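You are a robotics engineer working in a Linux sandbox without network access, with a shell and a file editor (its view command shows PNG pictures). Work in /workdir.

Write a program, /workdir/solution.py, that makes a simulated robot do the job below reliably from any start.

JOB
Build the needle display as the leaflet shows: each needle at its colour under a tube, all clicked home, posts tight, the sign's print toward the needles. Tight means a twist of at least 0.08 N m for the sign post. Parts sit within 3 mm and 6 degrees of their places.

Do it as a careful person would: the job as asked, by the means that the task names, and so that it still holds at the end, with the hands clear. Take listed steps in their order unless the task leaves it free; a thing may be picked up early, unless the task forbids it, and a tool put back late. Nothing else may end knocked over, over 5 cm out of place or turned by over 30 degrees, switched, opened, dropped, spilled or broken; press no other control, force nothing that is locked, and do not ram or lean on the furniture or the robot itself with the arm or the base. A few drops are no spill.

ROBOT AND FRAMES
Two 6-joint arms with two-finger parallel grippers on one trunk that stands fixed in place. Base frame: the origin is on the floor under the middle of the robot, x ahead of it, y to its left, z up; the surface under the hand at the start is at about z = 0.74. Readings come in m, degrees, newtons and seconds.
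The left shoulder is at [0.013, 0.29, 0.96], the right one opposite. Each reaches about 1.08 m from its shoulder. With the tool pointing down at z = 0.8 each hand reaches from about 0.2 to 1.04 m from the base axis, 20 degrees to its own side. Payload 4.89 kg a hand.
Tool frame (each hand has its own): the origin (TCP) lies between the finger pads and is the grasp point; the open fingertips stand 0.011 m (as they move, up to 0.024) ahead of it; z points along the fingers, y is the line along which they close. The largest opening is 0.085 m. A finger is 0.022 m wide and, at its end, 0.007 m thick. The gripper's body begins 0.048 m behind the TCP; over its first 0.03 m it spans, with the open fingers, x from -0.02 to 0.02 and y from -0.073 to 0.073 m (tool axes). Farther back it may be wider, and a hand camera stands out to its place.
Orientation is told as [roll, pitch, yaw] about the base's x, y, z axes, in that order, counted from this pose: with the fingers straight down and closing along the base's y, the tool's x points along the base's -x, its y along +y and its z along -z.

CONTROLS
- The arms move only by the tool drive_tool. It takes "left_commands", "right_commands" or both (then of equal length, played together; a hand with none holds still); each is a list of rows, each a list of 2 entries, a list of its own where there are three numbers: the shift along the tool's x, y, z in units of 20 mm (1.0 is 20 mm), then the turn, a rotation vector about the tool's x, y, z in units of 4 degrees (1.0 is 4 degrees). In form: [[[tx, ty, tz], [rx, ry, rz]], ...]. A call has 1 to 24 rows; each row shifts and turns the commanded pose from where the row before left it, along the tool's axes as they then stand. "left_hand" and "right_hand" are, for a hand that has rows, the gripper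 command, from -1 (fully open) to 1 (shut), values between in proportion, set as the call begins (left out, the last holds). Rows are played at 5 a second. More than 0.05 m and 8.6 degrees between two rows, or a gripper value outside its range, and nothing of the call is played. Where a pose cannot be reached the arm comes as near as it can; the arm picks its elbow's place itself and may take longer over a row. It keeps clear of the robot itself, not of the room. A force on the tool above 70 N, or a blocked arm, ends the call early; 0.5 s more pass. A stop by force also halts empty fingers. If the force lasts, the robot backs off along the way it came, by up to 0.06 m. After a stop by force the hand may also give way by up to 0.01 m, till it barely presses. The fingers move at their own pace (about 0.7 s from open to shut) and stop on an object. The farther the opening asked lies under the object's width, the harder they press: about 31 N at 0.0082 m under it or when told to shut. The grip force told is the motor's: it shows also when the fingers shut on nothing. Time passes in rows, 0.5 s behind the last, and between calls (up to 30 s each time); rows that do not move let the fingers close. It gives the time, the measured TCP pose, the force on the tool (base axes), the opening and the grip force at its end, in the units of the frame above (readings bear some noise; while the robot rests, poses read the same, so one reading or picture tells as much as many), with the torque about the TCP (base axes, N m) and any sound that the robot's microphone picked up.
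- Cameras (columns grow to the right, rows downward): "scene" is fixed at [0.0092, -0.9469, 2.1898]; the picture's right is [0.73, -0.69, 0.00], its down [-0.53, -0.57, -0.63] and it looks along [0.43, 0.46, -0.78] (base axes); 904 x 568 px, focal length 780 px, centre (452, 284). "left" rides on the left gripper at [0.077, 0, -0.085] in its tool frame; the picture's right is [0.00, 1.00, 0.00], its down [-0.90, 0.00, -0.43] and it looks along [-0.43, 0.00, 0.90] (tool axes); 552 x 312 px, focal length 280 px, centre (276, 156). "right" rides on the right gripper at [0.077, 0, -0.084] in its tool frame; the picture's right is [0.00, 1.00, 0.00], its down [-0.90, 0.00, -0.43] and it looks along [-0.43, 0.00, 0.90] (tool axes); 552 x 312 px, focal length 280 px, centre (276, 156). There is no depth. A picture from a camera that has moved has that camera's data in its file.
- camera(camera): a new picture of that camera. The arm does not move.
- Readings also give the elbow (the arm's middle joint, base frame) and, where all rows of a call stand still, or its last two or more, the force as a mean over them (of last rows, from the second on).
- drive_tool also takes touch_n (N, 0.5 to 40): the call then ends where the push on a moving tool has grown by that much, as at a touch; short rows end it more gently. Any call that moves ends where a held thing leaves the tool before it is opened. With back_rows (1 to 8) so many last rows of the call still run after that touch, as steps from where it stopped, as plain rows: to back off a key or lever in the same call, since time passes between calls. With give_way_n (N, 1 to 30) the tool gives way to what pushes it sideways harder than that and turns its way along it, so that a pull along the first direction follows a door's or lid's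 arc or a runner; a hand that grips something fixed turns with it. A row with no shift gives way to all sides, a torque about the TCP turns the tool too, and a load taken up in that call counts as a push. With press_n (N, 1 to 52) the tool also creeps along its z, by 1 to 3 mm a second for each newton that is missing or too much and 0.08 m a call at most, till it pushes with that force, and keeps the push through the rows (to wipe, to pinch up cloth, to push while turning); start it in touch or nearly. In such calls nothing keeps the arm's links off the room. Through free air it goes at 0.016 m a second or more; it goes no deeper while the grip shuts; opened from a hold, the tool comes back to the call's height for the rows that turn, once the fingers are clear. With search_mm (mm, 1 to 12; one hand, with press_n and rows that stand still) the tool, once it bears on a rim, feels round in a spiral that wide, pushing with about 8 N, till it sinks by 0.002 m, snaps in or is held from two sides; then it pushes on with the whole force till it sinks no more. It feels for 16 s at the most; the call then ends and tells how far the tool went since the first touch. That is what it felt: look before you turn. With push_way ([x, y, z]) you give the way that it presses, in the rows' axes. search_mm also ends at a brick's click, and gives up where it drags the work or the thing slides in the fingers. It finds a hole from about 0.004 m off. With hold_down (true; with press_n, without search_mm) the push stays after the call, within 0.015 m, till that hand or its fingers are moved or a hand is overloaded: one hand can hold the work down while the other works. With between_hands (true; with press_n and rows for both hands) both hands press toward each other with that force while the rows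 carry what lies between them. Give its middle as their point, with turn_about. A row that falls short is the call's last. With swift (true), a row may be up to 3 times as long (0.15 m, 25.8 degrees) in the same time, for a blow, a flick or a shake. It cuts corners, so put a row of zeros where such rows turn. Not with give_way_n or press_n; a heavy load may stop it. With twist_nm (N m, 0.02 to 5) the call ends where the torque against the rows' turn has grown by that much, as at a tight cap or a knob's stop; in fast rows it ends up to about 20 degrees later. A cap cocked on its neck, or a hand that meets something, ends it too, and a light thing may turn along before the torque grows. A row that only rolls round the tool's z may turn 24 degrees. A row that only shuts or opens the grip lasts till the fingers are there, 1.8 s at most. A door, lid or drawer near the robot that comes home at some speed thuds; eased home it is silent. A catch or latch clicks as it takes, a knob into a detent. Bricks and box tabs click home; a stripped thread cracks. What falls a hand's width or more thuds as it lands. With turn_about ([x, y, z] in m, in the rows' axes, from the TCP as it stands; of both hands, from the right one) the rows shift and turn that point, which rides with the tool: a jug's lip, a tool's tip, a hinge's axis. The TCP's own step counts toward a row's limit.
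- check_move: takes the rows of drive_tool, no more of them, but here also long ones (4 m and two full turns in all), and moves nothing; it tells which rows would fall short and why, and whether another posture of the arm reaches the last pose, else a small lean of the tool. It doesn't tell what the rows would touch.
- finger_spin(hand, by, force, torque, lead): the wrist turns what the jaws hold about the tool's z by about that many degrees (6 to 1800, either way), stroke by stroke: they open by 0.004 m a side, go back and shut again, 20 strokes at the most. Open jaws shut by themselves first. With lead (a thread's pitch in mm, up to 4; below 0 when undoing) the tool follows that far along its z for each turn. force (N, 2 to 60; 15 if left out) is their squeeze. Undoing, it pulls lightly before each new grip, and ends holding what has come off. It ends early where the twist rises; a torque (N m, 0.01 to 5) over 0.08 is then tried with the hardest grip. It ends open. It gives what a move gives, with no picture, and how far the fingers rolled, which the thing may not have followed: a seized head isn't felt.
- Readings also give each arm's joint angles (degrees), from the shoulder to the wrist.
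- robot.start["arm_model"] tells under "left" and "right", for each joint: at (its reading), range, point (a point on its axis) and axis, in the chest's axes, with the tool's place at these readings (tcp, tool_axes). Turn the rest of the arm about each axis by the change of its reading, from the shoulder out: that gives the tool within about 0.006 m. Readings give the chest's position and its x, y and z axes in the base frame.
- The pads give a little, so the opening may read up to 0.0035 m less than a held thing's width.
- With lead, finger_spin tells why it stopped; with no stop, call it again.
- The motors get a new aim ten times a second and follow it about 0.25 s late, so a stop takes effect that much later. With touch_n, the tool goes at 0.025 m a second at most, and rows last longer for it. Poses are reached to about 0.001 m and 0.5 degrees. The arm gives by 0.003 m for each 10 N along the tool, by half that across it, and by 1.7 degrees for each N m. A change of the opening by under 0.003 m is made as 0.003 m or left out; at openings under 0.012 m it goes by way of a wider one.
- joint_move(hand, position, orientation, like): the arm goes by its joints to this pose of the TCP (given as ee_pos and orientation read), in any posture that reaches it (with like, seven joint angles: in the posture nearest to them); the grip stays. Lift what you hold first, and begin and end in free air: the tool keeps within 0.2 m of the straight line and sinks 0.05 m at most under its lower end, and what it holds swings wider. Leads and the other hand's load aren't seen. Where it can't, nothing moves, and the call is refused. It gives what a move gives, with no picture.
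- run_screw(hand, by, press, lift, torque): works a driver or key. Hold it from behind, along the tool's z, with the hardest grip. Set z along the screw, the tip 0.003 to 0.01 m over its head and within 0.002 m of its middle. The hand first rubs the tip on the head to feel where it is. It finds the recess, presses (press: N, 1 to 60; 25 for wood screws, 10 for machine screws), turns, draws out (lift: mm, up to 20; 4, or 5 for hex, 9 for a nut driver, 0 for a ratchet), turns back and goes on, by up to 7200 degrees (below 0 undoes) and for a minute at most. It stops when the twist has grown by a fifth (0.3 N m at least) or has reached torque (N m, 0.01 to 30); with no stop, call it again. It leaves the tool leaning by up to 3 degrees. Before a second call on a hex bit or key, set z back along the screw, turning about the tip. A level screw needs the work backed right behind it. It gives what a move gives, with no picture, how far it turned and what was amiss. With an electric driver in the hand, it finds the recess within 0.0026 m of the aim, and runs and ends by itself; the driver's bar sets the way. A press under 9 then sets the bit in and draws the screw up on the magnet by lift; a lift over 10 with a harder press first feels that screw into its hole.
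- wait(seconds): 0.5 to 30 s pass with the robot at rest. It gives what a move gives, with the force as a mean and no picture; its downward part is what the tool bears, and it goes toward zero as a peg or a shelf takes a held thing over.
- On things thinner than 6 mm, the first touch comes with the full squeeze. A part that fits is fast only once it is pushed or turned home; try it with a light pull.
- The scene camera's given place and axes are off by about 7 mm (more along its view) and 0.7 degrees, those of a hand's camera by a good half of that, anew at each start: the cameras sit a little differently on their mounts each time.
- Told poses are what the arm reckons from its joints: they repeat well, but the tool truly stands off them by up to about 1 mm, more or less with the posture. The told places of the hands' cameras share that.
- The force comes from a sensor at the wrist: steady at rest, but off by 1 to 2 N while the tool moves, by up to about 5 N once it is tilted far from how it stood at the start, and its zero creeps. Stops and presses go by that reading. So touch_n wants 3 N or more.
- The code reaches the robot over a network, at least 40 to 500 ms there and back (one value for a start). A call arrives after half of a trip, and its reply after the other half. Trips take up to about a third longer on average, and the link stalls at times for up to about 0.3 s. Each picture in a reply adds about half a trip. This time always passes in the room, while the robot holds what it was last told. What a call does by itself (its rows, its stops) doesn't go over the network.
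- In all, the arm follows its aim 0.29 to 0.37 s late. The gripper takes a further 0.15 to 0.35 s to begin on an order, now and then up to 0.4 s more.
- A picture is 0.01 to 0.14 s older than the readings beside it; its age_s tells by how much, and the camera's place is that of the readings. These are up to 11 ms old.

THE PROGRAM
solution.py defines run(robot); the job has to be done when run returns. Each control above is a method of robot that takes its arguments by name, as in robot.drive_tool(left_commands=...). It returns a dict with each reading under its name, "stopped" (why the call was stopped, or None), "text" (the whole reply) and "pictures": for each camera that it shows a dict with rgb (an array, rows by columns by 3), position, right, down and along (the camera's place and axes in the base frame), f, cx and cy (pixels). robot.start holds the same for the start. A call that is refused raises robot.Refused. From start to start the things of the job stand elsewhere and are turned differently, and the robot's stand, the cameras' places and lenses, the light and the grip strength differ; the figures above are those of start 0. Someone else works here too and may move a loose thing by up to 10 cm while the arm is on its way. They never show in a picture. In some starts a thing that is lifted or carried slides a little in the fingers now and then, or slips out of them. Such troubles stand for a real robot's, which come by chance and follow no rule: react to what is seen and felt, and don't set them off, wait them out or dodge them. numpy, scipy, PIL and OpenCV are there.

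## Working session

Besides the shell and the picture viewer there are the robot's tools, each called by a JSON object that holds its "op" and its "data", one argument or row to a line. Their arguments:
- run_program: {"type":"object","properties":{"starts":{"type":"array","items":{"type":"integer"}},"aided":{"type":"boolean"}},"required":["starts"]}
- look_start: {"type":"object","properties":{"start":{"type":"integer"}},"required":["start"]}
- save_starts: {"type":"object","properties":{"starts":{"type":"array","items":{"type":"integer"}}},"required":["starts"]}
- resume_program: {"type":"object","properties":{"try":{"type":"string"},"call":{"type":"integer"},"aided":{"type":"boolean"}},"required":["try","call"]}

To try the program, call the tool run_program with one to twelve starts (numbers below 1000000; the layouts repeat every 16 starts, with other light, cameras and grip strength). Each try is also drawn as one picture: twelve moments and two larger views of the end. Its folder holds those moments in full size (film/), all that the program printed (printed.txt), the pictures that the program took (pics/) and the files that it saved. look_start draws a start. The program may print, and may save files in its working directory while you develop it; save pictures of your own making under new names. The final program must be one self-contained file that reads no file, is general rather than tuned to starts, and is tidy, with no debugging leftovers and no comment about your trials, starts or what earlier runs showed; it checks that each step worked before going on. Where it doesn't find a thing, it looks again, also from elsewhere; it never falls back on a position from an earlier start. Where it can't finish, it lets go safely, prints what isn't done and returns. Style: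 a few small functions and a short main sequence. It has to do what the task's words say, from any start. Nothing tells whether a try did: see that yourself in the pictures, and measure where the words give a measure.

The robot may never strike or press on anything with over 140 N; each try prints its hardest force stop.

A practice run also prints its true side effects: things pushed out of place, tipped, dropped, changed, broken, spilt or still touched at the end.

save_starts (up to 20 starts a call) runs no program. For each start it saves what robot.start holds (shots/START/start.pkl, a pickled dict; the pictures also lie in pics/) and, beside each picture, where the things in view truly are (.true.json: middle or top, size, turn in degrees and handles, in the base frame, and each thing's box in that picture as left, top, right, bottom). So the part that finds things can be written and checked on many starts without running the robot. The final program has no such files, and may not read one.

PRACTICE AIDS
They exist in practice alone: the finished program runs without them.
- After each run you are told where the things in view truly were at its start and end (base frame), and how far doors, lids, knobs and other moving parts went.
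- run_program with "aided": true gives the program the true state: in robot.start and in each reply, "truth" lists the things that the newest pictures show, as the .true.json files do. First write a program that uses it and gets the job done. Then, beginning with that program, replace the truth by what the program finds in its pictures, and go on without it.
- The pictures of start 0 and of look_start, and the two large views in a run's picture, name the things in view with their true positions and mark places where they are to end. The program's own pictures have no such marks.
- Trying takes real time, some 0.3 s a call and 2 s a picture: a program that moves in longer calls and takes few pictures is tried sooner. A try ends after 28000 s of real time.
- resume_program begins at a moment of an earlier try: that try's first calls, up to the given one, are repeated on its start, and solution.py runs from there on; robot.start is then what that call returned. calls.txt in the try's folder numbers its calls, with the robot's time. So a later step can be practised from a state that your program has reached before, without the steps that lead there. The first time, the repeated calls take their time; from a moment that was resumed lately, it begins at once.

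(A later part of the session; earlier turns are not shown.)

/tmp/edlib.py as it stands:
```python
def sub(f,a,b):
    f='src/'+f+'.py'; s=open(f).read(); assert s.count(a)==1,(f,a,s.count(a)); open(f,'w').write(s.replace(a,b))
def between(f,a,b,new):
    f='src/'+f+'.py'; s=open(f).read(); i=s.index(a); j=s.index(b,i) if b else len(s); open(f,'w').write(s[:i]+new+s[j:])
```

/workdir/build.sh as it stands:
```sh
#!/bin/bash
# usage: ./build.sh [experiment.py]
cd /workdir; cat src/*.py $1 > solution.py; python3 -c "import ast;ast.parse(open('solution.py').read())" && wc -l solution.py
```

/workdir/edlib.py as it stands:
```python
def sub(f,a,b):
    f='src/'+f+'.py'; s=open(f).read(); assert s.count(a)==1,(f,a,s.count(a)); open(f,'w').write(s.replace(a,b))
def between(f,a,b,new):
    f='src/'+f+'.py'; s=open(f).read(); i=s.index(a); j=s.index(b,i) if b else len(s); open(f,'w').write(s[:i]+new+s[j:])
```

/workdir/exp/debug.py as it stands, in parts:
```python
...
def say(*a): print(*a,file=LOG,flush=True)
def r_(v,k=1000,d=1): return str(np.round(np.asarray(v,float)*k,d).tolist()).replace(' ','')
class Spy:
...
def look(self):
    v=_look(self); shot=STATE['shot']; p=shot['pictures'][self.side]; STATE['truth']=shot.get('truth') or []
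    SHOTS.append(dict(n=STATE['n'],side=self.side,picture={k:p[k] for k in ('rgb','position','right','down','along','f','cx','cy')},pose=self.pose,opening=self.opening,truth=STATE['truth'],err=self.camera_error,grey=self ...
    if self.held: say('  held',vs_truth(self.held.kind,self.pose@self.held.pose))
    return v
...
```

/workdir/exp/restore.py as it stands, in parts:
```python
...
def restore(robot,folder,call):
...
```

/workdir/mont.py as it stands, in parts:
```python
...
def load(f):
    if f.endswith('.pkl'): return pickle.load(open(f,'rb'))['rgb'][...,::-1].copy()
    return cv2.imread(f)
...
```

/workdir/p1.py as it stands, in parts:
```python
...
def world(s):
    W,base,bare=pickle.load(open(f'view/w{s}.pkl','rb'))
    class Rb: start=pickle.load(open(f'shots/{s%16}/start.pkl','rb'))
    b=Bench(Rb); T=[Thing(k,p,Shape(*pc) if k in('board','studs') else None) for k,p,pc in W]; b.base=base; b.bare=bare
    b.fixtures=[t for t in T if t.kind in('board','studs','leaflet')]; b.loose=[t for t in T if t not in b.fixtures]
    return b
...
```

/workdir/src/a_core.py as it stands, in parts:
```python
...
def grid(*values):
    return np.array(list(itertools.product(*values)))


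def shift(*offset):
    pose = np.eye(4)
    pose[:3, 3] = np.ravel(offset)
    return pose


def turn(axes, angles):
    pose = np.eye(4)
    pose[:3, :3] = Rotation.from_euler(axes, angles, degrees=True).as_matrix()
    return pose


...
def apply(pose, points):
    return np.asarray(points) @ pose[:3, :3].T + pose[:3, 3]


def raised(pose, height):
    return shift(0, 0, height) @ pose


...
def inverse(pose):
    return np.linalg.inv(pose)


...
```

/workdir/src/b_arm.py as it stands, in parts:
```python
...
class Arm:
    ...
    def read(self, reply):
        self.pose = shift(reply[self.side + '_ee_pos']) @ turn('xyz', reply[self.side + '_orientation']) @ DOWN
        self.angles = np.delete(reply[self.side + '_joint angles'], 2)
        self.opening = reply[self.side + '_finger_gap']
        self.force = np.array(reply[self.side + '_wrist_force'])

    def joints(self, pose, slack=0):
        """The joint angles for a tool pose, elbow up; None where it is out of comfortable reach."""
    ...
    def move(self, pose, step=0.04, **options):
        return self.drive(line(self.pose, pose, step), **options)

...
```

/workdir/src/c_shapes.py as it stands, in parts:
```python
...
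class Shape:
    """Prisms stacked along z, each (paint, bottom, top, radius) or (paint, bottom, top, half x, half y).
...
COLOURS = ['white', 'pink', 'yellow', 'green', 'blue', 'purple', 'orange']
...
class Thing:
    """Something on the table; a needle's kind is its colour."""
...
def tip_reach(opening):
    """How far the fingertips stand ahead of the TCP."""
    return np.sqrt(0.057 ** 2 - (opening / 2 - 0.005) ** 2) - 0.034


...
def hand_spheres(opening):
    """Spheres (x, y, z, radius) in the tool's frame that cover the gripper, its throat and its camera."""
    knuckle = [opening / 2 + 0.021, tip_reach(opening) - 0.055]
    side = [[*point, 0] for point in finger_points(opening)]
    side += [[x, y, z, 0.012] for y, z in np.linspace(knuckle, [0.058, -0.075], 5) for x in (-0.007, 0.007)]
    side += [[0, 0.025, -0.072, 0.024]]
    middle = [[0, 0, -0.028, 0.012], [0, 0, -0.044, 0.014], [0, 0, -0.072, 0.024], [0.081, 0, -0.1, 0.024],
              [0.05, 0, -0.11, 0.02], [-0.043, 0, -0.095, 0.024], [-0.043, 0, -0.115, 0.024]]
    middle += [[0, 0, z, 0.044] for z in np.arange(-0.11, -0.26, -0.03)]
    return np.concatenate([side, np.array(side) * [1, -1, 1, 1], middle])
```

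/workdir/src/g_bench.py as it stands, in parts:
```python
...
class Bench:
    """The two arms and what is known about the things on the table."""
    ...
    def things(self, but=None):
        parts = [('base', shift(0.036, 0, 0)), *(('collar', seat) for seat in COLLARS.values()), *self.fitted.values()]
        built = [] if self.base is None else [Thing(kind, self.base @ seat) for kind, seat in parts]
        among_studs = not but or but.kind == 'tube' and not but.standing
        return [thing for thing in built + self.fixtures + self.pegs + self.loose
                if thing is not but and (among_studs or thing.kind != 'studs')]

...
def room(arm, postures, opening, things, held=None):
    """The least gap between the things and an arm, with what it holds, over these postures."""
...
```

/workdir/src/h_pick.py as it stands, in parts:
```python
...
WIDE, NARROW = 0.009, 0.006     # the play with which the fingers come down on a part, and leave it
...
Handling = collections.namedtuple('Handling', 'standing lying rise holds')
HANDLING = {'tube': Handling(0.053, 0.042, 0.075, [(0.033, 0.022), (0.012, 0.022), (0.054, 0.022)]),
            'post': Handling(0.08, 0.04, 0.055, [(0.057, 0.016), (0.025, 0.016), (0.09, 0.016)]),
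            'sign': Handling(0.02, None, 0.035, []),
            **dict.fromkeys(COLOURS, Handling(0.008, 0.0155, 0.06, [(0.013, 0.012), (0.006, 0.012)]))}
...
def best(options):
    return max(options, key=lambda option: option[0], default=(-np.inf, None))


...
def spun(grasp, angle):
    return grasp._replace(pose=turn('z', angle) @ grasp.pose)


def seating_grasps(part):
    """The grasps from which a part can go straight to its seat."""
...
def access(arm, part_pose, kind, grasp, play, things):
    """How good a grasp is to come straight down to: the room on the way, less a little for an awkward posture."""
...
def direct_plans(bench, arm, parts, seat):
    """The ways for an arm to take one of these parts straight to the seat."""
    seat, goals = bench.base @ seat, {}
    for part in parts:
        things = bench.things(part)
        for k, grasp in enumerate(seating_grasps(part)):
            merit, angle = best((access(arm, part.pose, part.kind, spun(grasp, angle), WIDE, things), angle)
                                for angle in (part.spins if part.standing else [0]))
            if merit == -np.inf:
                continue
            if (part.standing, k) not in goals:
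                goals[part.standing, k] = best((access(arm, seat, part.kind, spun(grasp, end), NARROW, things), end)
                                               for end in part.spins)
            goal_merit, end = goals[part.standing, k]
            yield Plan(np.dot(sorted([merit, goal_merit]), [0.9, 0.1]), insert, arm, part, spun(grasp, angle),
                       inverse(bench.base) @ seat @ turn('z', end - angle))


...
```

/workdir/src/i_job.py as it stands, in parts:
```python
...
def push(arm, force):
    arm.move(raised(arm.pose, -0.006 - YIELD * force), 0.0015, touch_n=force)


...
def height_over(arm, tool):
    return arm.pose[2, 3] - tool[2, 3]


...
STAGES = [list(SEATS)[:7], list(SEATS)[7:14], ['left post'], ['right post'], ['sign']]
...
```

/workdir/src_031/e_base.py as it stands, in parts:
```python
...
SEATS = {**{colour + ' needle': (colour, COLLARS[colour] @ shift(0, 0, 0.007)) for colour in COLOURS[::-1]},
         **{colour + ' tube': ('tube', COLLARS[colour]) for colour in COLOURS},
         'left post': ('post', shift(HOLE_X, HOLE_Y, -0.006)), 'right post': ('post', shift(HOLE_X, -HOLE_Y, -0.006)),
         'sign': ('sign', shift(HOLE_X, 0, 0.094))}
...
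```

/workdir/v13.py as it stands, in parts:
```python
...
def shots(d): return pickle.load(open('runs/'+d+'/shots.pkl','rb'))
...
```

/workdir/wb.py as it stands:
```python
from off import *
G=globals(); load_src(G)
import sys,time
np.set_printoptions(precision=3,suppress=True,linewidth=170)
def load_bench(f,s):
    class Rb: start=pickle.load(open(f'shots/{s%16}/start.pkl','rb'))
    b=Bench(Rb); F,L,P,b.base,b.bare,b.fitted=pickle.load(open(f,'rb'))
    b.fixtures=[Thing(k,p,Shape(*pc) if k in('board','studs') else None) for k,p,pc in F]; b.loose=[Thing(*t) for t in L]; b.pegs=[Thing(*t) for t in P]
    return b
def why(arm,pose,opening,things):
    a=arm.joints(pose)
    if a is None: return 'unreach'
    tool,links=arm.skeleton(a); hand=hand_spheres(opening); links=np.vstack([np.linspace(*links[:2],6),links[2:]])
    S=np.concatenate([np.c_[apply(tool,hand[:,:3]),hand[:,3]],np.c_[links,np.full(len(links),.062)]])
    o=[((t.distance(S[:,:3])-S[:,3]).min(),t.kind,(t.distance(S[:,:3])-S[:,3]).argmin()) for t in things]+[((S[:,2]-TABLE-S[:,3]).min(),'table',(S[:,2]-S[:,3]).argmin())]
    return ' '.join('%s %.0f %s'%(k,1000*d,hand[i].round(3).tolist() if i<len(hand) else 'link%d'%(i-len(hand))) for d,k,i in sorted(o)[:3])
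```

```bash
cd /workdir; export OMP_NUM_THREADS=1; tail -5 runs/034_start112/calls.txt; cat > exp/e16.py <<'E'

def run(robot):
    import os
    folder,call=open('/workdir/exp/at.txt').read().split(); call=int(call)
    S=[e for e in pickle.load(open('/workdir/runs/'+folder+'/shots.pkl','rb')) if e['n']<=call]; e=S[-1]
    b=Bench(Spy(robot)); arm=b.arms[e['side']=='right']; arm.held=Thing(*e['held']); tool=raised(e['pose'],-.075); arm.grey=e['grey']
    def state():
        arm.look(); say('  off',r_(arm.pose[:3,3]-tool[:3,3]),r_(Rotation.from_matrix(arm.pose[:3,:3]@tool[:3,:3].T).as_rotvec(degrees=True),1),'F',r_(arm.force,1))
    state(); arm.move(raised(tool,height_over(arm,tool)),.002); state(); push(arm,22); state()
E
echo 031_start113 303 > exp/at.txt; ./build.sh "exp/debug.py exp/e16.py"; cat /tmp/a.txt /tmp/b.txt | cut -c1-250 | tail -6
```

```text
389 977.5 s drive_tool
390 980.2 s drive_tool
391 986.3 s drive_tool
392 989.3 s drive_tool
393 993.0 s drive_tool
1629 solution.py
20 206s L25:7 L15:7 L15:7 L15:7 L15:7 L15:7 L15:8 | R15:7 R45:7 R~25:5 R45:6 R~5:5 R52:7 R~0:5 R52:7 R~0:4 R52:7 R~4:5 R52:7 | R25:7 | R15:8 | R25:7 |
26 289s L25:7 L25:7 L15:7 L15:7 L15:7 L15:7 L15:7 | R15:7 R53:7 R38:5 R~26:5 R45:6 R~0:5 R45:6 R~2:4 R52:7 R~0:4 R52:7 | R15:7 | R15:8 | R10:7 |
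27 127s L15:7 L15:7 L15:7 L15:7 L15:7 L15:7 L15:7 | R15:7 R15:7 R45:7 R42:7 R65:7 R~2:4 R45:7 R~0:4 R38:7 | R25:7 | R25:7 | L25:7 |
29 108s L15:7 L15:7 L15:7 L15:7 L15:7 L15:8 L15:8 | R15:7 R15:7 R50:7 R52:7 R52:7 R52:7 R~0:4 R38:6 | R25:7 | R15:8 | L25:7 |
30 311s L15:7 L15:7 L15:7 L15:7 L15:7 L15:7 L15:7 | R15:7 R~0:5 R52:7 R~0:4 R45:7 R~0:4 R45:7 R~0:4 R45:6 R~20:3 R45:7 R~0:4 R45:7 | R25:7 | R25:7 | L25:7 |
31 48s L25:7 L15:7 L15:7 L15:7 L15:7 L15:7 L15:8 | R15:7 R15:7 R41:7 R52:7 R45:6 R38:4 R38:5 | R25:7 | R15:7 | R10:7 |
```

{"op": "resume_program", "data": {
  "try": "031_start113",
  "call": 303,
  "aided": true
}}

```text
start 113: the program ran to its end; ended at 680 s after 5 calls; force stops 0; side effects: sd tube is still touched; sd yellow is still touched; picture: runs/035_start113/film.png
truly, at the start (base frame, m): header sign middle [0.62, -0.054, 0.757], turned 92.0 degrees; white sample needle middle [0.903, 0.409, 0.779], turned -92.0 degrees; pink sample needle middle [0.846, 0.389, 0.779], turned -92.0 degrees; yellow sample needle middle [0.902, 0.364, 0.779], turned -92.0 degrees; green sample needle middle [0.85, 0.479, 0.779], turned -92.0 degrees; blue sample needle middle [0.845, 0.344, 0.779], turned -92.0 degrees; purple sample needle middle [0.848, 0.434, 0.779], turned -92.0 degrees; orange sample needle middle [0.905, 0.454, 0.779], turned -92.0 degrees; cover tube middle [0.695, -0.157, 0.764], turned -112.0 degrees; cover tube middle [0.702, -0.222, 0.789], turned -80.0 degrees; cover tube middle [0.748, -0.322, 0.764], turned 170.0 degrees; cover tube middle [0.754, -0.429, 0.752], turned 158.0 degrees; cover tube middle [0.799, -0.167, 0.759], turned 128.0 degrees; cover tube middle [0.816, -0.218, 0.759], turned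 143.0 degrees; cover tube middle [0.793, -0.305, 0.764], turned 164.0 degrees; sign post middle [0.864, -0.171, 0.805], turned -80.0 degrees
truly, at the end (base frame, m): header sign middle [0.62, -0.054, 0.757], turned 92.0 degrees; white sample needle middle [0.835, 0.176, 0.799], turned -125.0 degrees; pink sample needle middle [0.835, 0.134, 0.799], turned -123.0 degrees; yellow sample needle middle [0.834, 0.091, 0.799], turned -108.0 degrees; green sample needle middle [0.835, 0.05, 0.799], turned -125.0 degrees; blue sample needle middle [0.835, 0.008, 0.799], turned -121.0 degrees; purple sample needle middle [0.835, -0.034, 0.799], turned -169.0 degrees; orange sample needle middle [0.835, -0.076, 0.799], turned -107.0 degrees; cover tube middle [0.695, -0.157, 0.764], turned -112.0 degrees; cover tube middle [0.835, 0.176, 0.802], turned -49.0 degrees; cover tube middle [0.748, -0.323, 0.764], turned 170.0 degrees; cover tube middle [0.837, 0.137, 0.804], turned -132.0 degrees; sign post middle [0.864, -0.171, 0.805], turned -80.0 degrees; sign post middle [0.874, -0.23, 0.805], turned -80.0 degrees; display plinth middle [0.848, 0.05, 0.76], turned -90.0 degrees; needle board middle [0.876, 0.41, 0.749], turned -93.0 degrees
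```

```bash
cd /workdir; export OMP_NUM_THREADS=1; cut -c1-300 runs/035_start113/log.txt; cat > t42.py <<'E'
from wb import *
class Rb: start=pickle.load(open('shots/0/start.pkl','rb'))
b=Bench(Rb)
for a in sys.argv[1:]:
    d,n=a.split(':'); S=pickle.load(open('runs/'+d+'/shots.pkl','rb')); e=[e for e in S if e['n']>int(n) and e['held']][0]
    T=[Thing(k,p,Shape(*pc) if k in('board','studs') else None) for k,p,pc in e['things'] if k not in('studs',)]
    arm=b.arms[e['side']=='right']; tool=raised(e['pose'],-.075); own=(tool@e['held'][1])[:3,3]
    print(a,'tool z',tool[:3,2],'tool y',tool[:3,1], why(arm,tool,.0245,T))
    for t in T:
        if t.kind in COLOURS+['tube'] and np.linalg.norm(t.pose[:3,3]-own)<.05: print('   ',t.kind,'tip in tool',apply(inverse(tool)@t.pose,[0,0,t.shape.length]), why(arm,tool,.0245,[t]))
E
python3 t42.py 031_start113:281 034_start112:368 023_start101:266 023_start107:257 031_start110:518 031_start113:426 031_start114:226 020_start82:226 2>&1 | cut -c1-220; python3 - <<'E'
import pickle,cv2,numpy as np
S=pickle.load(open('/workdir/runs/035_start113/calls.txt'.replace('calls.txt','shots.pkl'),'rb')) if False else None
E
ls runs/035_start113/pics
```

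```text
  held err [1,-1,-0] tilt 3/6
  off [2.6,3.2,0.9] [-2.6,-0.8,4.7] F [-0.5,-0.3,5.0]
  held err [1,0,-1] tilt 1/4
  off [2.6,2.1,2.2] [-0.5,0.0,0.7] F [8.0,6.4,6.8]
   #4 r t680 {'touch_n': 22} off [-0.1,0.8,18.8] 1.2deg F [1.4,2.5,3.4] T [-0.33,0.23,0.23] gap 24.0 row 11: TOUCH
  held err [1,-0,-0] tilt 2/5
  off [2.5,2.9,1.8] [-1.5,-0.1,1.1] F [1.4,2.5,3.4]
031_start113:281 tool z [ 0.354  0.611 -0.708] tool y [-0.865  0.502  0.001] yellow 3 [0.007, -0.033, -0.032, 0.012] pink 6 [0.004, -0.012, 0.023, 0.0] green 13 [0.007, -0.039, -0.043, 0.012]
    yellow tip in tool [ 0.007 -0.021 -0.022] yellow 3 [0.007, -0.033, -0.032, 0.012] table 52 [0.011, -0.019, 0.023, 0.0]
    pink tip in tool [-0.019 -0.     0.004] pink 6 [0.004, -0.012, 0.023, 0.0] table 52 [0.011, -0.019, 0.023, 0.0]
    white tip in tool [-0.044  0.021  0.029] white 26 [-0.011, 0.019, 0.023, 0.0] table 52 [0.011, -0.019, 0.023, 0.0]
    tube tip in tool [-0.054  0.021  0.019] tube 17 [-0.011, 0.019, 0.023, 0.0] table 52 [0.011, -0.019, 0.023, 0.0]
034_start112:368 tool z [ 0.355  0.616 -0.703] tool y [-0.869  0.496 -0.004] green 2 [0.007, -0.033, -0.032, 0.012] yellow 6 [0.004, 0.012, 0.023, 0.0] blue 14 [0.007, -0.039, -0.043, 0.012]
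    yellow tip in tool [-0.018  0.     0.003] yellow 6 [0.004, 0.012, 0.023, 0.0] table 51 [0.011, 0.019, 0.023, 0.0]
    pink tip in tool [-0.044  0.021  0.029] pink 25 [-0.011, 0.019, 0.023, 0.0] table 51 [0.011, 0.019, 0.023, 0.0]
    green tip in tool [ 0.008 -0.021 -0.023] green 2 [0.007, -0.033, -0.032, 0.012] table 51 [0.011, 0.019, 0.023, 0.0]
    tube tip in tool [-0.054  0.021  0.019] tube 16 [-0.011, 0.019, 0.023, 0.0] table 51 [0.011, 0.019, 0.023, 0.0]
023_start101:266 tool z [ 0.306  0.536 -0.787] tool y [-0.867  0.498  0.001] blue 5 [0.007, -0.033, -0.032, 0.012] green 7 [0.004, -0.012, 0.023, 0.0] tube 16 [-0.011, 0.019, 0.023, 0.0]
    blue tip in tool [ 0.013 -0.021 -0.021] blue 5 [0.007, -0.033, -0.032, 0.012] table 53 [0.011, -0.019, 0.023, 0.0]
    green tip in tool [-0.015 -0.     0.001] green 7 [0.004, -0.012, 0.023, 0.0] table 53 [0.011, -0.019, 0.023, 0.0]
    yellow tip in tool [-0.044  0.021  0.024] yellow 24 [-0.011, 0.019, 0.023, 0.0] table 53 [0.011, -0.019, 0.023, 0.0]
    tube tip in tool [-0.053  0.021  0.013] tube 16 [-0.011, 0.019, 0.023, 0.0] table 53 [0.011, -0.019, 0.023, 0.0]
023_start107:257 tool z [ 0.311  0.538 -0.784] tool y [-0.868  0.497 -0.003] green 5 [0.007, -0.033, -0.032, 0.012] yellow 7 [0.004, -0.012, 0.023, 0.0] tube 16 [-0.011, 0.019, 0.023, 0.0]
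    green tip in tool [ 0.013 -0.021 -0.02 ] green 5 [0.007, -0.033, -0.032, 0.012] table 54 [0.011, 0.019, 0.023, 0.0]
    yellow tip in tool [-0.015 -0.     0.002] yellow 7 [0.004, -0.012, 0.023, 0.0] table 54 [0.011, 0.019, 0.023, 0.0]
    pink tip in tool [-0.044  0.02   0.025] pink 25 [-0.011, 0.019, 0.023, 0.0] table 54 [0.011, 0.019, 0.023, 0.0]
    tube tip in tool [-0.053  0.02   0.014] tube 16 [-0.011, 0.019, 0.023, 0.0] table 54 [0.011, 0.019, 0.023, 0.0]
031_start110:518 tool z [ 0.309  0.529 -0.79 ] tool y [-0.866  0.5   -0.004] purple 6 [0.007, -0.033, -0.032, 0.012] blue 7 [0.004, 0.012, 0.023, 0.0] tube 17 [-0.011, 0.019, 0.023, 0.0]
    purple tip in tool [ 0.013 -0.02  -0.02 ] purple 6 [0.007, -0.033, -0.032, 0.012] table 53 [0.011, 0.019, 0.023, 0.0]
    blue tip in tool [-0.016  0.     0.002] blue 7 [0.004, 0.012, 0.023, 0.0] table 53 [0.011, 0.019, 0.023, 0.0]
    green tip in tool [-0.045  0.021  0.024] green 25 [-0.011, 0.019, 0.023, 0.0] table 53 [0.011, 0.019, 0.023, 0.0]
    tube tip in tool [-0.053  0.021  0.013] tube 17 [-0.011, 0.019, 0.023, 0.0] table 53 [0.011, 0.019, 0.023, 0.0]
031_start113:426 tool z [ 0.298  0.534 -0.791] tool y [-0.873  0.488  0.   ] blue 6 [0.007, -0.033, -0.032, 0.012] green 7 [0.004, -0.012, 0.023, 0.0] tube 16 [-0.011, 0.019, 0.023, 0.0]
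    blue tip in tool [ 0.014 -0.021 -0.02 ] blue 6 [0.007, -0.033, -0.032, 0.012] table 54 [0.011, 0.012, 0.023, 0.0]
    green tip in tool [-0.015 -0.001  0.003] green 7 [0.004, -0.012, 0.023, 0.0] table 54 [0.011, 0.012, 0.023, 0.0]
    yellow tip in tool [-0.044  0.02   0.025] yellow 25 [-0.011, 0.019, 0.023, 0.0] table 54 [0.011, 0.012, 0.023, 0.0]
    tube tip in tool [-0.052  0.02   0.014] tube 16 [-0.011, 0.019, 0.023, 0.0] table 54 [0.011, 0.012, 0.023, 0.0]
031_start114:226 tool z [ 0.315  0.524 -0.791] tool y [-0.866  0.501 -0.012] yellow 4 [0.007, -0.033, -0.032, 0.012] pink 6 [0.004, -0.012, 0.023, 0.0] tube 15 [-0.011, 0.019, 0.023, 0.0]
    yellow tip in tool [ 0.014 -0.022 -0.022] yellow 4 [0.007, -0.033, -0.032, 0.012] table 52 [0.011, 0.019, 0.023, 0.0]
    pink tip in tool [-0.015 -0.001  0.   ] pink 6 [0.004, -0.012, 0.023, 0.0] table 52 [0.011, 0.019, 0.023, 0.0]
    white tip in tool [-0.044  0.02   0.022] white 23 [-0.011, 0.019, 0.023, 0.0] table 52 [0.011, 0.019, 0.023, 0.0]
    tube tip in tool [-0.053  0.02   0.011] tube 15 [-0.011, 0.019, 0.023, 0.0] table 52 [0.011, 0.019, 0.023, 0.0]
020_start82:226 tool z [ 0.315  0.526 -0.79 ] tool y [-0.861  0.509 -0.004] yellow 5 [0.007, -0.033, -0.032, 0.012] pink 6 [0.004, 0.012, 0.023, 0.0] tube 15 [-0.011, 0.019, 0.023, 0.0]
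    yellow tip in tool [ 0.013 -0.021 -0.021] yellow 5 [0.007, -0.033, -0.032, 0.012] table 52 [0.011, 0.019, 0.023, 0.0]
    pink tip in tool [-0.015  0.     0.001] pink 6 [0.004, 0.012, 0.023, 0.0] table 52 [0.011, 0.019, 0.023, 0.0]
    white tip in tool [-0.044  0.022  0.023] white 23 [-0.011, 0.019, 0.023, 0.0] table 52 [0.011, 0.019, 0.023, 0.0]
    tube tip in tool [-0.053  0.022  0.012] tube 15 [-0.011, 0.019, 0.023, 0.0] table 52 [0.011, 0.019, 0.023, 0.0]
349_right.json
349_right.png
351_right.json
351_right.png
353_right.json
353_right.png
```

```bash
cd /workdir; export OMP_NUM_THREADS=1; python3 - <<'E'
from edlib import *
sub('c_shapes',"""    side += [[x, y, z, 0.012] for y, z in""","""    side += [[x, opening / 2 + 0.007, tip_reach(opening) - back, 0.0068]
             for x, back in grid((-0.0042, 0.0042), np.arange(0.013, 0.065, 0.007))]
    side += [[x, y, z, 0.012] for y, z in""")
E
cat > t43.py <<'E'
from wb import *
from p1 import world
b=world(0); arm=b.arms[1]; b.loose=[]
for n in STAGES[0]+STAGES[1][:3]: b.fitted[n]=SEATS[n]
name=STAGES[1][3]; seat=b.base@SEATS[name][1]; T=b.things(); N=[t for t in T if t.kind in COLOURS+['tube'] and np.linalg.norm(t.pose[:2,3]-seat[:2,3])>.01]
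lying=Thing('tube',shift(0,0,.7522)@turn('y',90))
for g in seating_grasps(lying)+seating_grasps(Thing('tube',np.eye(4))):
    print('lean %.0f'%np.degrees(np.arccos(-g.pose[2,2])))
    for a in range(0,360,15):
        p=seat@spun(g,a).pose
        if arm.joints(p) is None: continue
        print('  %d: %.1f |'%(a,1000*access(arm,seat,'tube',spun(g,a),NARROW,T)),*['%.0f'%(1000*room(arm,[arm.joints(raised(p,z),9)],o,N)) for z in (0,-.004) for o in (.0244,.0304)],end=' ;')
    print()
E
python3 t43.py
```

```text
lean 45
  0: 0.2 | 5 2 5 2 ;  15: 0.1 | 5 2 5 2 ;  30: 2.6 | 3 1 1 -0 ;  45: -1.7 | 0 -1 -0 -1 ;  60: -inf | -3 -2 -6 -6 ;  75: 5.8 | 3 3 0 0 ;  90: -inf | -9 -9 -9 -9 ;  105: 5.6 | 3 3 0 0 ;  120: -inf | -3 -2 -6 -6 ;  285: -inf | -11 -11 -12 -12 ;  300: -inf | -11 -12 -11 -12 ;  315: -inf | -12 -10 -13 -13 ;  330: -inf | -9 -9 -13 -13 ;  345: -inf | -3 -4 -2 -2 ;
lean 38
  0: 0.3 | 3 2 3 2 ;  15: -0.0 | 5 2 5 2 ;  30: 3.7 | 3 2 3 2 ;  45: 0.9 | 1 1 0 -0 ;  60: 4.8 | 2 2 -0 -0 ;  75: 7.0 | 8 8 5 5 ;  90: -1.5 | -0 -0 -4 -4 ;  105: 6.8 | 8 8 5 5 ;  120: 4.3 | 2 2 -0 -0 ;  285: -inf | -9 -9 -10 -9 ;  300: -inf | -12 -11 -12 -9 ;  315: -inf | -13 -12 -15 -13 ;  330: -inf | -7 -7 -8 -8 ;  345: -inf | -4 -5 -5 -5 ;
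lean 52
  0: 0.1 | 5 2 5 2 ;  15: 0.3 | 5 2 5 2 ;  30: 2.2 | 3 1 1 1 ;  45: -1.4 | -0 -0 -2 -1 ;  60: -inf | -6 -6 -6 -6 ;  75: -2.5 | -1 -1 -2 -2 ;  90: -inf | -8 -8 -8 -8 ;  105: -2.7 | -1 -1 -2 -2 ;  120: -inf | -6 -6 -6 -6 ;  285: -inf | -12 -12 -12 -12 ;  300: -inf | -13 -13 -16 -16 ;  315: -inf | -14 -14 -15 -15 ;  330: -inf | -9 -9 -9 -9 ;  345: -inf | -1 -1 0 -2 ;
lean 15
  0: 0.6 | 4 1 4 1 ;  15: -0.7 | 3 -0 3 -0 ;  30: -0.9 | 3 1 3 1 ;  45: 4.7 | 7 6 7 6 ;  60: 7.3 | 12 12 12 12 ;  75: 7.2 | 16 16 16 16 ;  90: 7.1 | 20 21 20 21 ;  105: 7.0 | 16 16 16 16 ;  120: 6.8 | 12 12 12 12 ;  135: 3.9 | 7 6 7 6 ;  150: -1.9 | 3 1 3 1 ;  165: -inf | 3 -0 3 -0 ;  180: -inf | 4 1 4 1 ;  225: -inf | 4 4 3 3 ;  240: -inf | 10 10 9 9 ;  255: 6.5 | 14 14 13 13 ;  270: 6.7 | 18 19 17 18 ;  285: 6.9 | 14 14 13 13 ;  300: 7.0 | 10 10 9 9 ;  315: 4.3 | 4 4 3 3 ;  330: -2.3 | 1 -2 0 -2 ;  345: -1.0 | 3 -0 2 -0 ;
lean 25
  0: 0.2 | 4 1 4 1 ;  15: -0.8 | 3 0 3 1 ;  30: 0.4 | 4 2 4 2 ;  45: 5.8 | 8 8 8 8 ;  60: 7.2 | 12 13 12 13 ;  75: 7.1 | 17 17 17 17 ;  90: 7.0 | 20 22 20 22 ;  105: 6.9 | 17 17 17 17 ;  120: 6.7 | 12 13 12 13 ;  135: 4.9 | 8 8 8 8 ;  270: 6.5 | 13 14 11 11 ;  285: 6.8 | 8 9 8 8 ;  300: 5.9 | 5 5 3 3 ;  315: -1.8 | -1 -1 -2 -2 ;  330: -inf | -1 -3 -2 -4 ;  345: -1.3 | 2 -1 1 -1 ;
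lean 35
  0: 0.1 | 4 1 4 1 ;  15: -0.7 | 3 1 4 1 ;  30: 1.9 | 4 3 5 4 ;  45: 6.4 | 9 8 9 8 ;  60: 7.1 | 13 14 13 13 ;  75: 7.1 | 18 18 17 17 ;  90: 7.0 | 21 22 18 18 ;  105: 6.8 | 18 18 17 17 ;  120: 6.5 | 13 14 13 13 ;  270: -inf | 8 8 4 4 ;  285: 4.8 | 4 4 1 3 ;  300: -2.5 | -1 -1 -2 -3 ;  315: -inf | -4 -5 -5 -7 ;  330: -inf | -2 -4 -3 -5 ;  345: -1.5 | 2 -1 1 -1 ;
lean 45
  0: 0.2 | 4 1 4 1 ;  15: -0.2 | 3 1 4 2 ;  30: 3.5 | 6 4 7 6 ;  45: 7.0 | 6 6 3 3 ;  60: 6.9 | 10 10 8 7 ;  75: 6.9 | 14 14 12 12 ;  90: 5.4 | 1 1 -2 -2 ;  105: 6.7 | 14 14 12 12 ;  120: 6.3 | 10 10 8 7 ;  285: -2.6 | -2 -1 -5 -3 ;  300: -inf | -7 -7 -7 -7 ;  315: -inf | -7 -7 -7 -10 ;  330: -inf | -2 -5 -3 -5 ;  345: -1.6 | 2 -0 1 -1 ;
```

```bash
cd /workdir; export OMP_NUM_THREADS=1; cat > t43.py <<'E'
from wb import *
from p1 import world
b=world(0); arm=b.arms[1]; b.loose=[]
for n in STAGES[0]+STAGES[1][:3]: b.fitted[n]=SEATS[n]
name=STAGES[1][3]; seat=b.base@SEATS[name][1]; T=b.things(); N=[t for t in T if t.kind in COLOURS+['tube'] and np.linalg.norm(t.pose[:2,3]-seat[:2,3])>.01]
lying=Thing('tube',shift(0,0,.7522)@turn('y',90))
for h in (.048,.054,.06):
  HANDLING['tube']=HANDLING['tube']._replace(lying=h)
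  for g in seating_grasps(lying):
    print(h,'lean %.0f'%np.degrees(np.arccos(-g.pose[2,2])),end='')
    for a in range(0,135,15):
        p=seat@spun(g,a).pose
        if arm.joints(p) is None: continue
        print('  %d: %.1f |'%(a,1000*access(arm,seat,'tube',spun(g,a),NARROW,T)),*['%.0f'%(1000*room(arm,[arm.joints(raised(p,z),9)],o,N)) for z in (0,-.004) for o in (.0244,)],end=' ;')
    print()
E
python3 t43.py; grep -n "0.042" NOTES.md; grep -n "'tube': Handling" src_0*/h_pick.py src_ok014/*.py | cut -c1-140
```

```text
0.048 lean 45  0: 0.2 | 5 5 ;  15: 1.2 | 5 5 ;  30: 4.3 | 5 4 ;  45: 0.2 | 0 0 ;  60: 3.9 | 1 -1 ;  75: 6.9 | 6 4 ;  90: -inf | -7 -9 ;  105: 6.7 | 6 4 ;  120: 3.3 | 1 -1 ;
0.048 lean 38  0: 0.3 | 3 3 ;  15: 1.2 | 5 5 ;  30: 4.2 | 7 4 ;  45: 2.9 | 1 1 ;  60: 7.0 | 6 3 ;  75: 7.0 | 11 9 ;  90: 6.9 | 5 1 ;  105: 6.8 | 11 9 ;  120: 6.5 | 6 3 ;
0.048 lean 52  0: 0.1 | 5 5 ;  15: 0.8 | 5 5 ;  30: 3.5 | 4 3 ;  45: -1.4 | -0 -0 ;  60: -inf | -3 -6 ;  75: 5.3 | 2 -1 ;  90: -inf | -8 -8 ;  105: 5.1 | 2 -1 ;  120: -inf | -3 -6 ;
0.054 lean 45  0: 0.2 | 4 5 ;  15: 0.5 | 5 5 ;  30: 4.5 | 8 6 ;  45: 3.4 | 0 0 ;  60: 6.9 | 5 2 ;  75: 6.9 | 10 7 ;  90: -inf | -3 -6 ;  105: 6.7 | 10 7 ;  120: 6.3 | 5 2 ;
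0.054 lean 38  0: 0.3 | 4 4 ;  15: 0.1 | 5 5 ;  30: 4.0 | 7 7 ;  45: 6.7 | 5 1 ;  60: 7.0 | 9 7 ;  75: 7.0 | 13 12 ;  90: 6.9 | 11 7 ;  105: 6.8 | 13 12 ;  120: 6.5 | 9 7 ;
0.054 lean 52  0: 0.1 | 5 5 ;  15: 1.0 | 5 5 ;  30: 5.0 | 7 6 ;  45: -0.9 | -0 -0 ;  60: -0.8 | 0 -3 ;  75: 6.8 | 6 3 ;  90: -inf | -8 -8 ;  105: 6.6 | 6 3 ;  120: -1.5 | 0 -3 ;
0.06 lean 45  0: 0.2 | 4 4 ;  15: 0.1 | 4 5 ;  30: 4.4 | 7 8 ;  45: 7.0 | 5 2 ;  60: 6.9 | 9 6 ;  75: 6.9 | 12 11 ;  90: 5.2 | 1 -2 ;  105: 6.7 | 12 11 ;  120: 6.3 | 9 6 ;
0.06 lean 38  0: 0.3 | 4 4 ;  15: 0.0 | 3 5 ;  30: 4.0 | 6 7 ;  45: 7.1 | 8 6 ;  60: 7.0 | 13 10 ;  75: 7.0 | 16 14 ;  90: 7.0 | 16 13 ;  105: 6.8 | 16 14 ;  120: 6.5 | 13 10 ;
0.06 lean 52  0: 0.1 | 4 4 ;  15: 0.3 | 4 5 ;  30: 4.5 | 7 7 ;  45: 4.6 | 1 -0 ;  60: 6.9 | 5 2 ;  75: 6.8 | 9 7 ;  90: -inf | -8 -8 ;  105: 6.6 | 9 7 ;  120: -inf | 5 2 ;
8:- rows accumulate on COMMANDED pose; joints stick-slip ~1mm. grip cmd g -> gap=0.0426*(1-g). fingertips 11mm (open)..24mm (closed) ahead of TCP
src_015/h_pick.py:11:HANDLING = {'tube': Handling(0.053, 0.042, 0.075), 'post': Handling(0.08, 0.08, 0.055),
src_016/h_pick.py:12:HANDLING = {'tube': Handling(0.053, 0.042, 0.075, [(0.033, 0.022), (0.012, 0.022), (0.054, 0.022)]),
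src_018/h_pick.py:12:HANDLING = {'tube': Handling(0.053, 0.042, 0.075, [(0.033, 0.022), (0.012, 0.022), (0.054, 0.022)]),
src_020/h_pick.py:12:HANDLING = {'tube': Handling(0.053, 0.042, 0.075, [(0.033, 0.022), (0.012, 0.022), (0.054, 0.022)]),
src_023/h_pick.py:12:HANDLING = {'tube': Handling(0.053, 0.042, 0.075, [(0.033, 0.022), (0.012, 0.022), (0.054, 0.022)]),
src_031/h_pick.py:12:HANDLING = {'tube': Handling(0.053, 0.042, 0.075, [(0.033, 0.022), (0.012, 0.022), (0.054, 0.022)]),
src_ok014/h_pick.py:11:HANDLING = {'tube': Handling(0.053, 0.042, 0.075), 'post': Handling(0.08, 0.08, 0.055),
```

```bash
cd /workdir; export OMP_NUM_THREADS=1; python3 - <<'E'
from edlib import *
sub('h_pick',"Handling(0.053, 0.042, 0.075,","Handling(0.053, 0.054, 0.075,")
sub('h_pick',"""                goals[part.standing, k] = best((access(arm, seat, part.kind, spun(grasp, end), NARROW, things), end)
""","""                deep = seat if part.kind in COLOURS else raised(seat, -0.004)       # it may slide up in the fingers
                goals[part.standing, k] = best((access(arm, deep, part.kind, spun(grasp, end), NARROW, things), end)
""")
E
(python3 p1.py 0 24 > /tmp/a.txt 2>&1 &  python3 p1.py 18 25 > /tmp/b.txt 2>&1; wait); cat /tmp/a.txt /tmp/b.txt
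```

```text
0 200s L25:7 L25:7 L15:7 L15:7 L15:7 L15:7 L15:7 | R52:4 L51:6(y-0.38) R~0:5 R38:6 R~0:5 R45:7 R~0:4 R45:7 R~1:4 R45:7 R~0:4 R45:7 | R15:7 | R15:7 | R10:7 |
/workdir/p1.py:18: RuntimeWarning: invalid value encountered in arccos
  lean=np.degrees(np.arccos(-(p.part.pose@p.grasp.pose)[2,2]))
24 57s L35:7 L25:7 L15:7 L15:7 L15:7 L15:7 L15:7 | R15:7 R38:7 R38:6 R38:6 R37:6 R~2:4 R38:6 R~nan:4 R38:7 | R35:7 | R15:8 | R35:7 |
18 131s L15:7 L15:7 L15:7 L15:7 L15:7 L15:7 L15:8 | R35:7 R52:7 R~7:4 R38:6 R~0:4 R52:7 R38:6 R~24:4 R38:6 R~22:3 R38:7 | R45:7 | R15:7 | L35:7 |
25 87s L15:7 L15:7 L15:7 L15:7 L15:7 L15:7 L15:7 | R25:7 R35:7 R45:7 R37:7 L37:4(y-0.17) R~3:5 R38:7 R~13:4 R45:7 | R35:7 | R15:8 | L10:7 |
```

```bash
cd /workdir; ./build.sh exp/debug.py
```

```text
1623 solution.py
```

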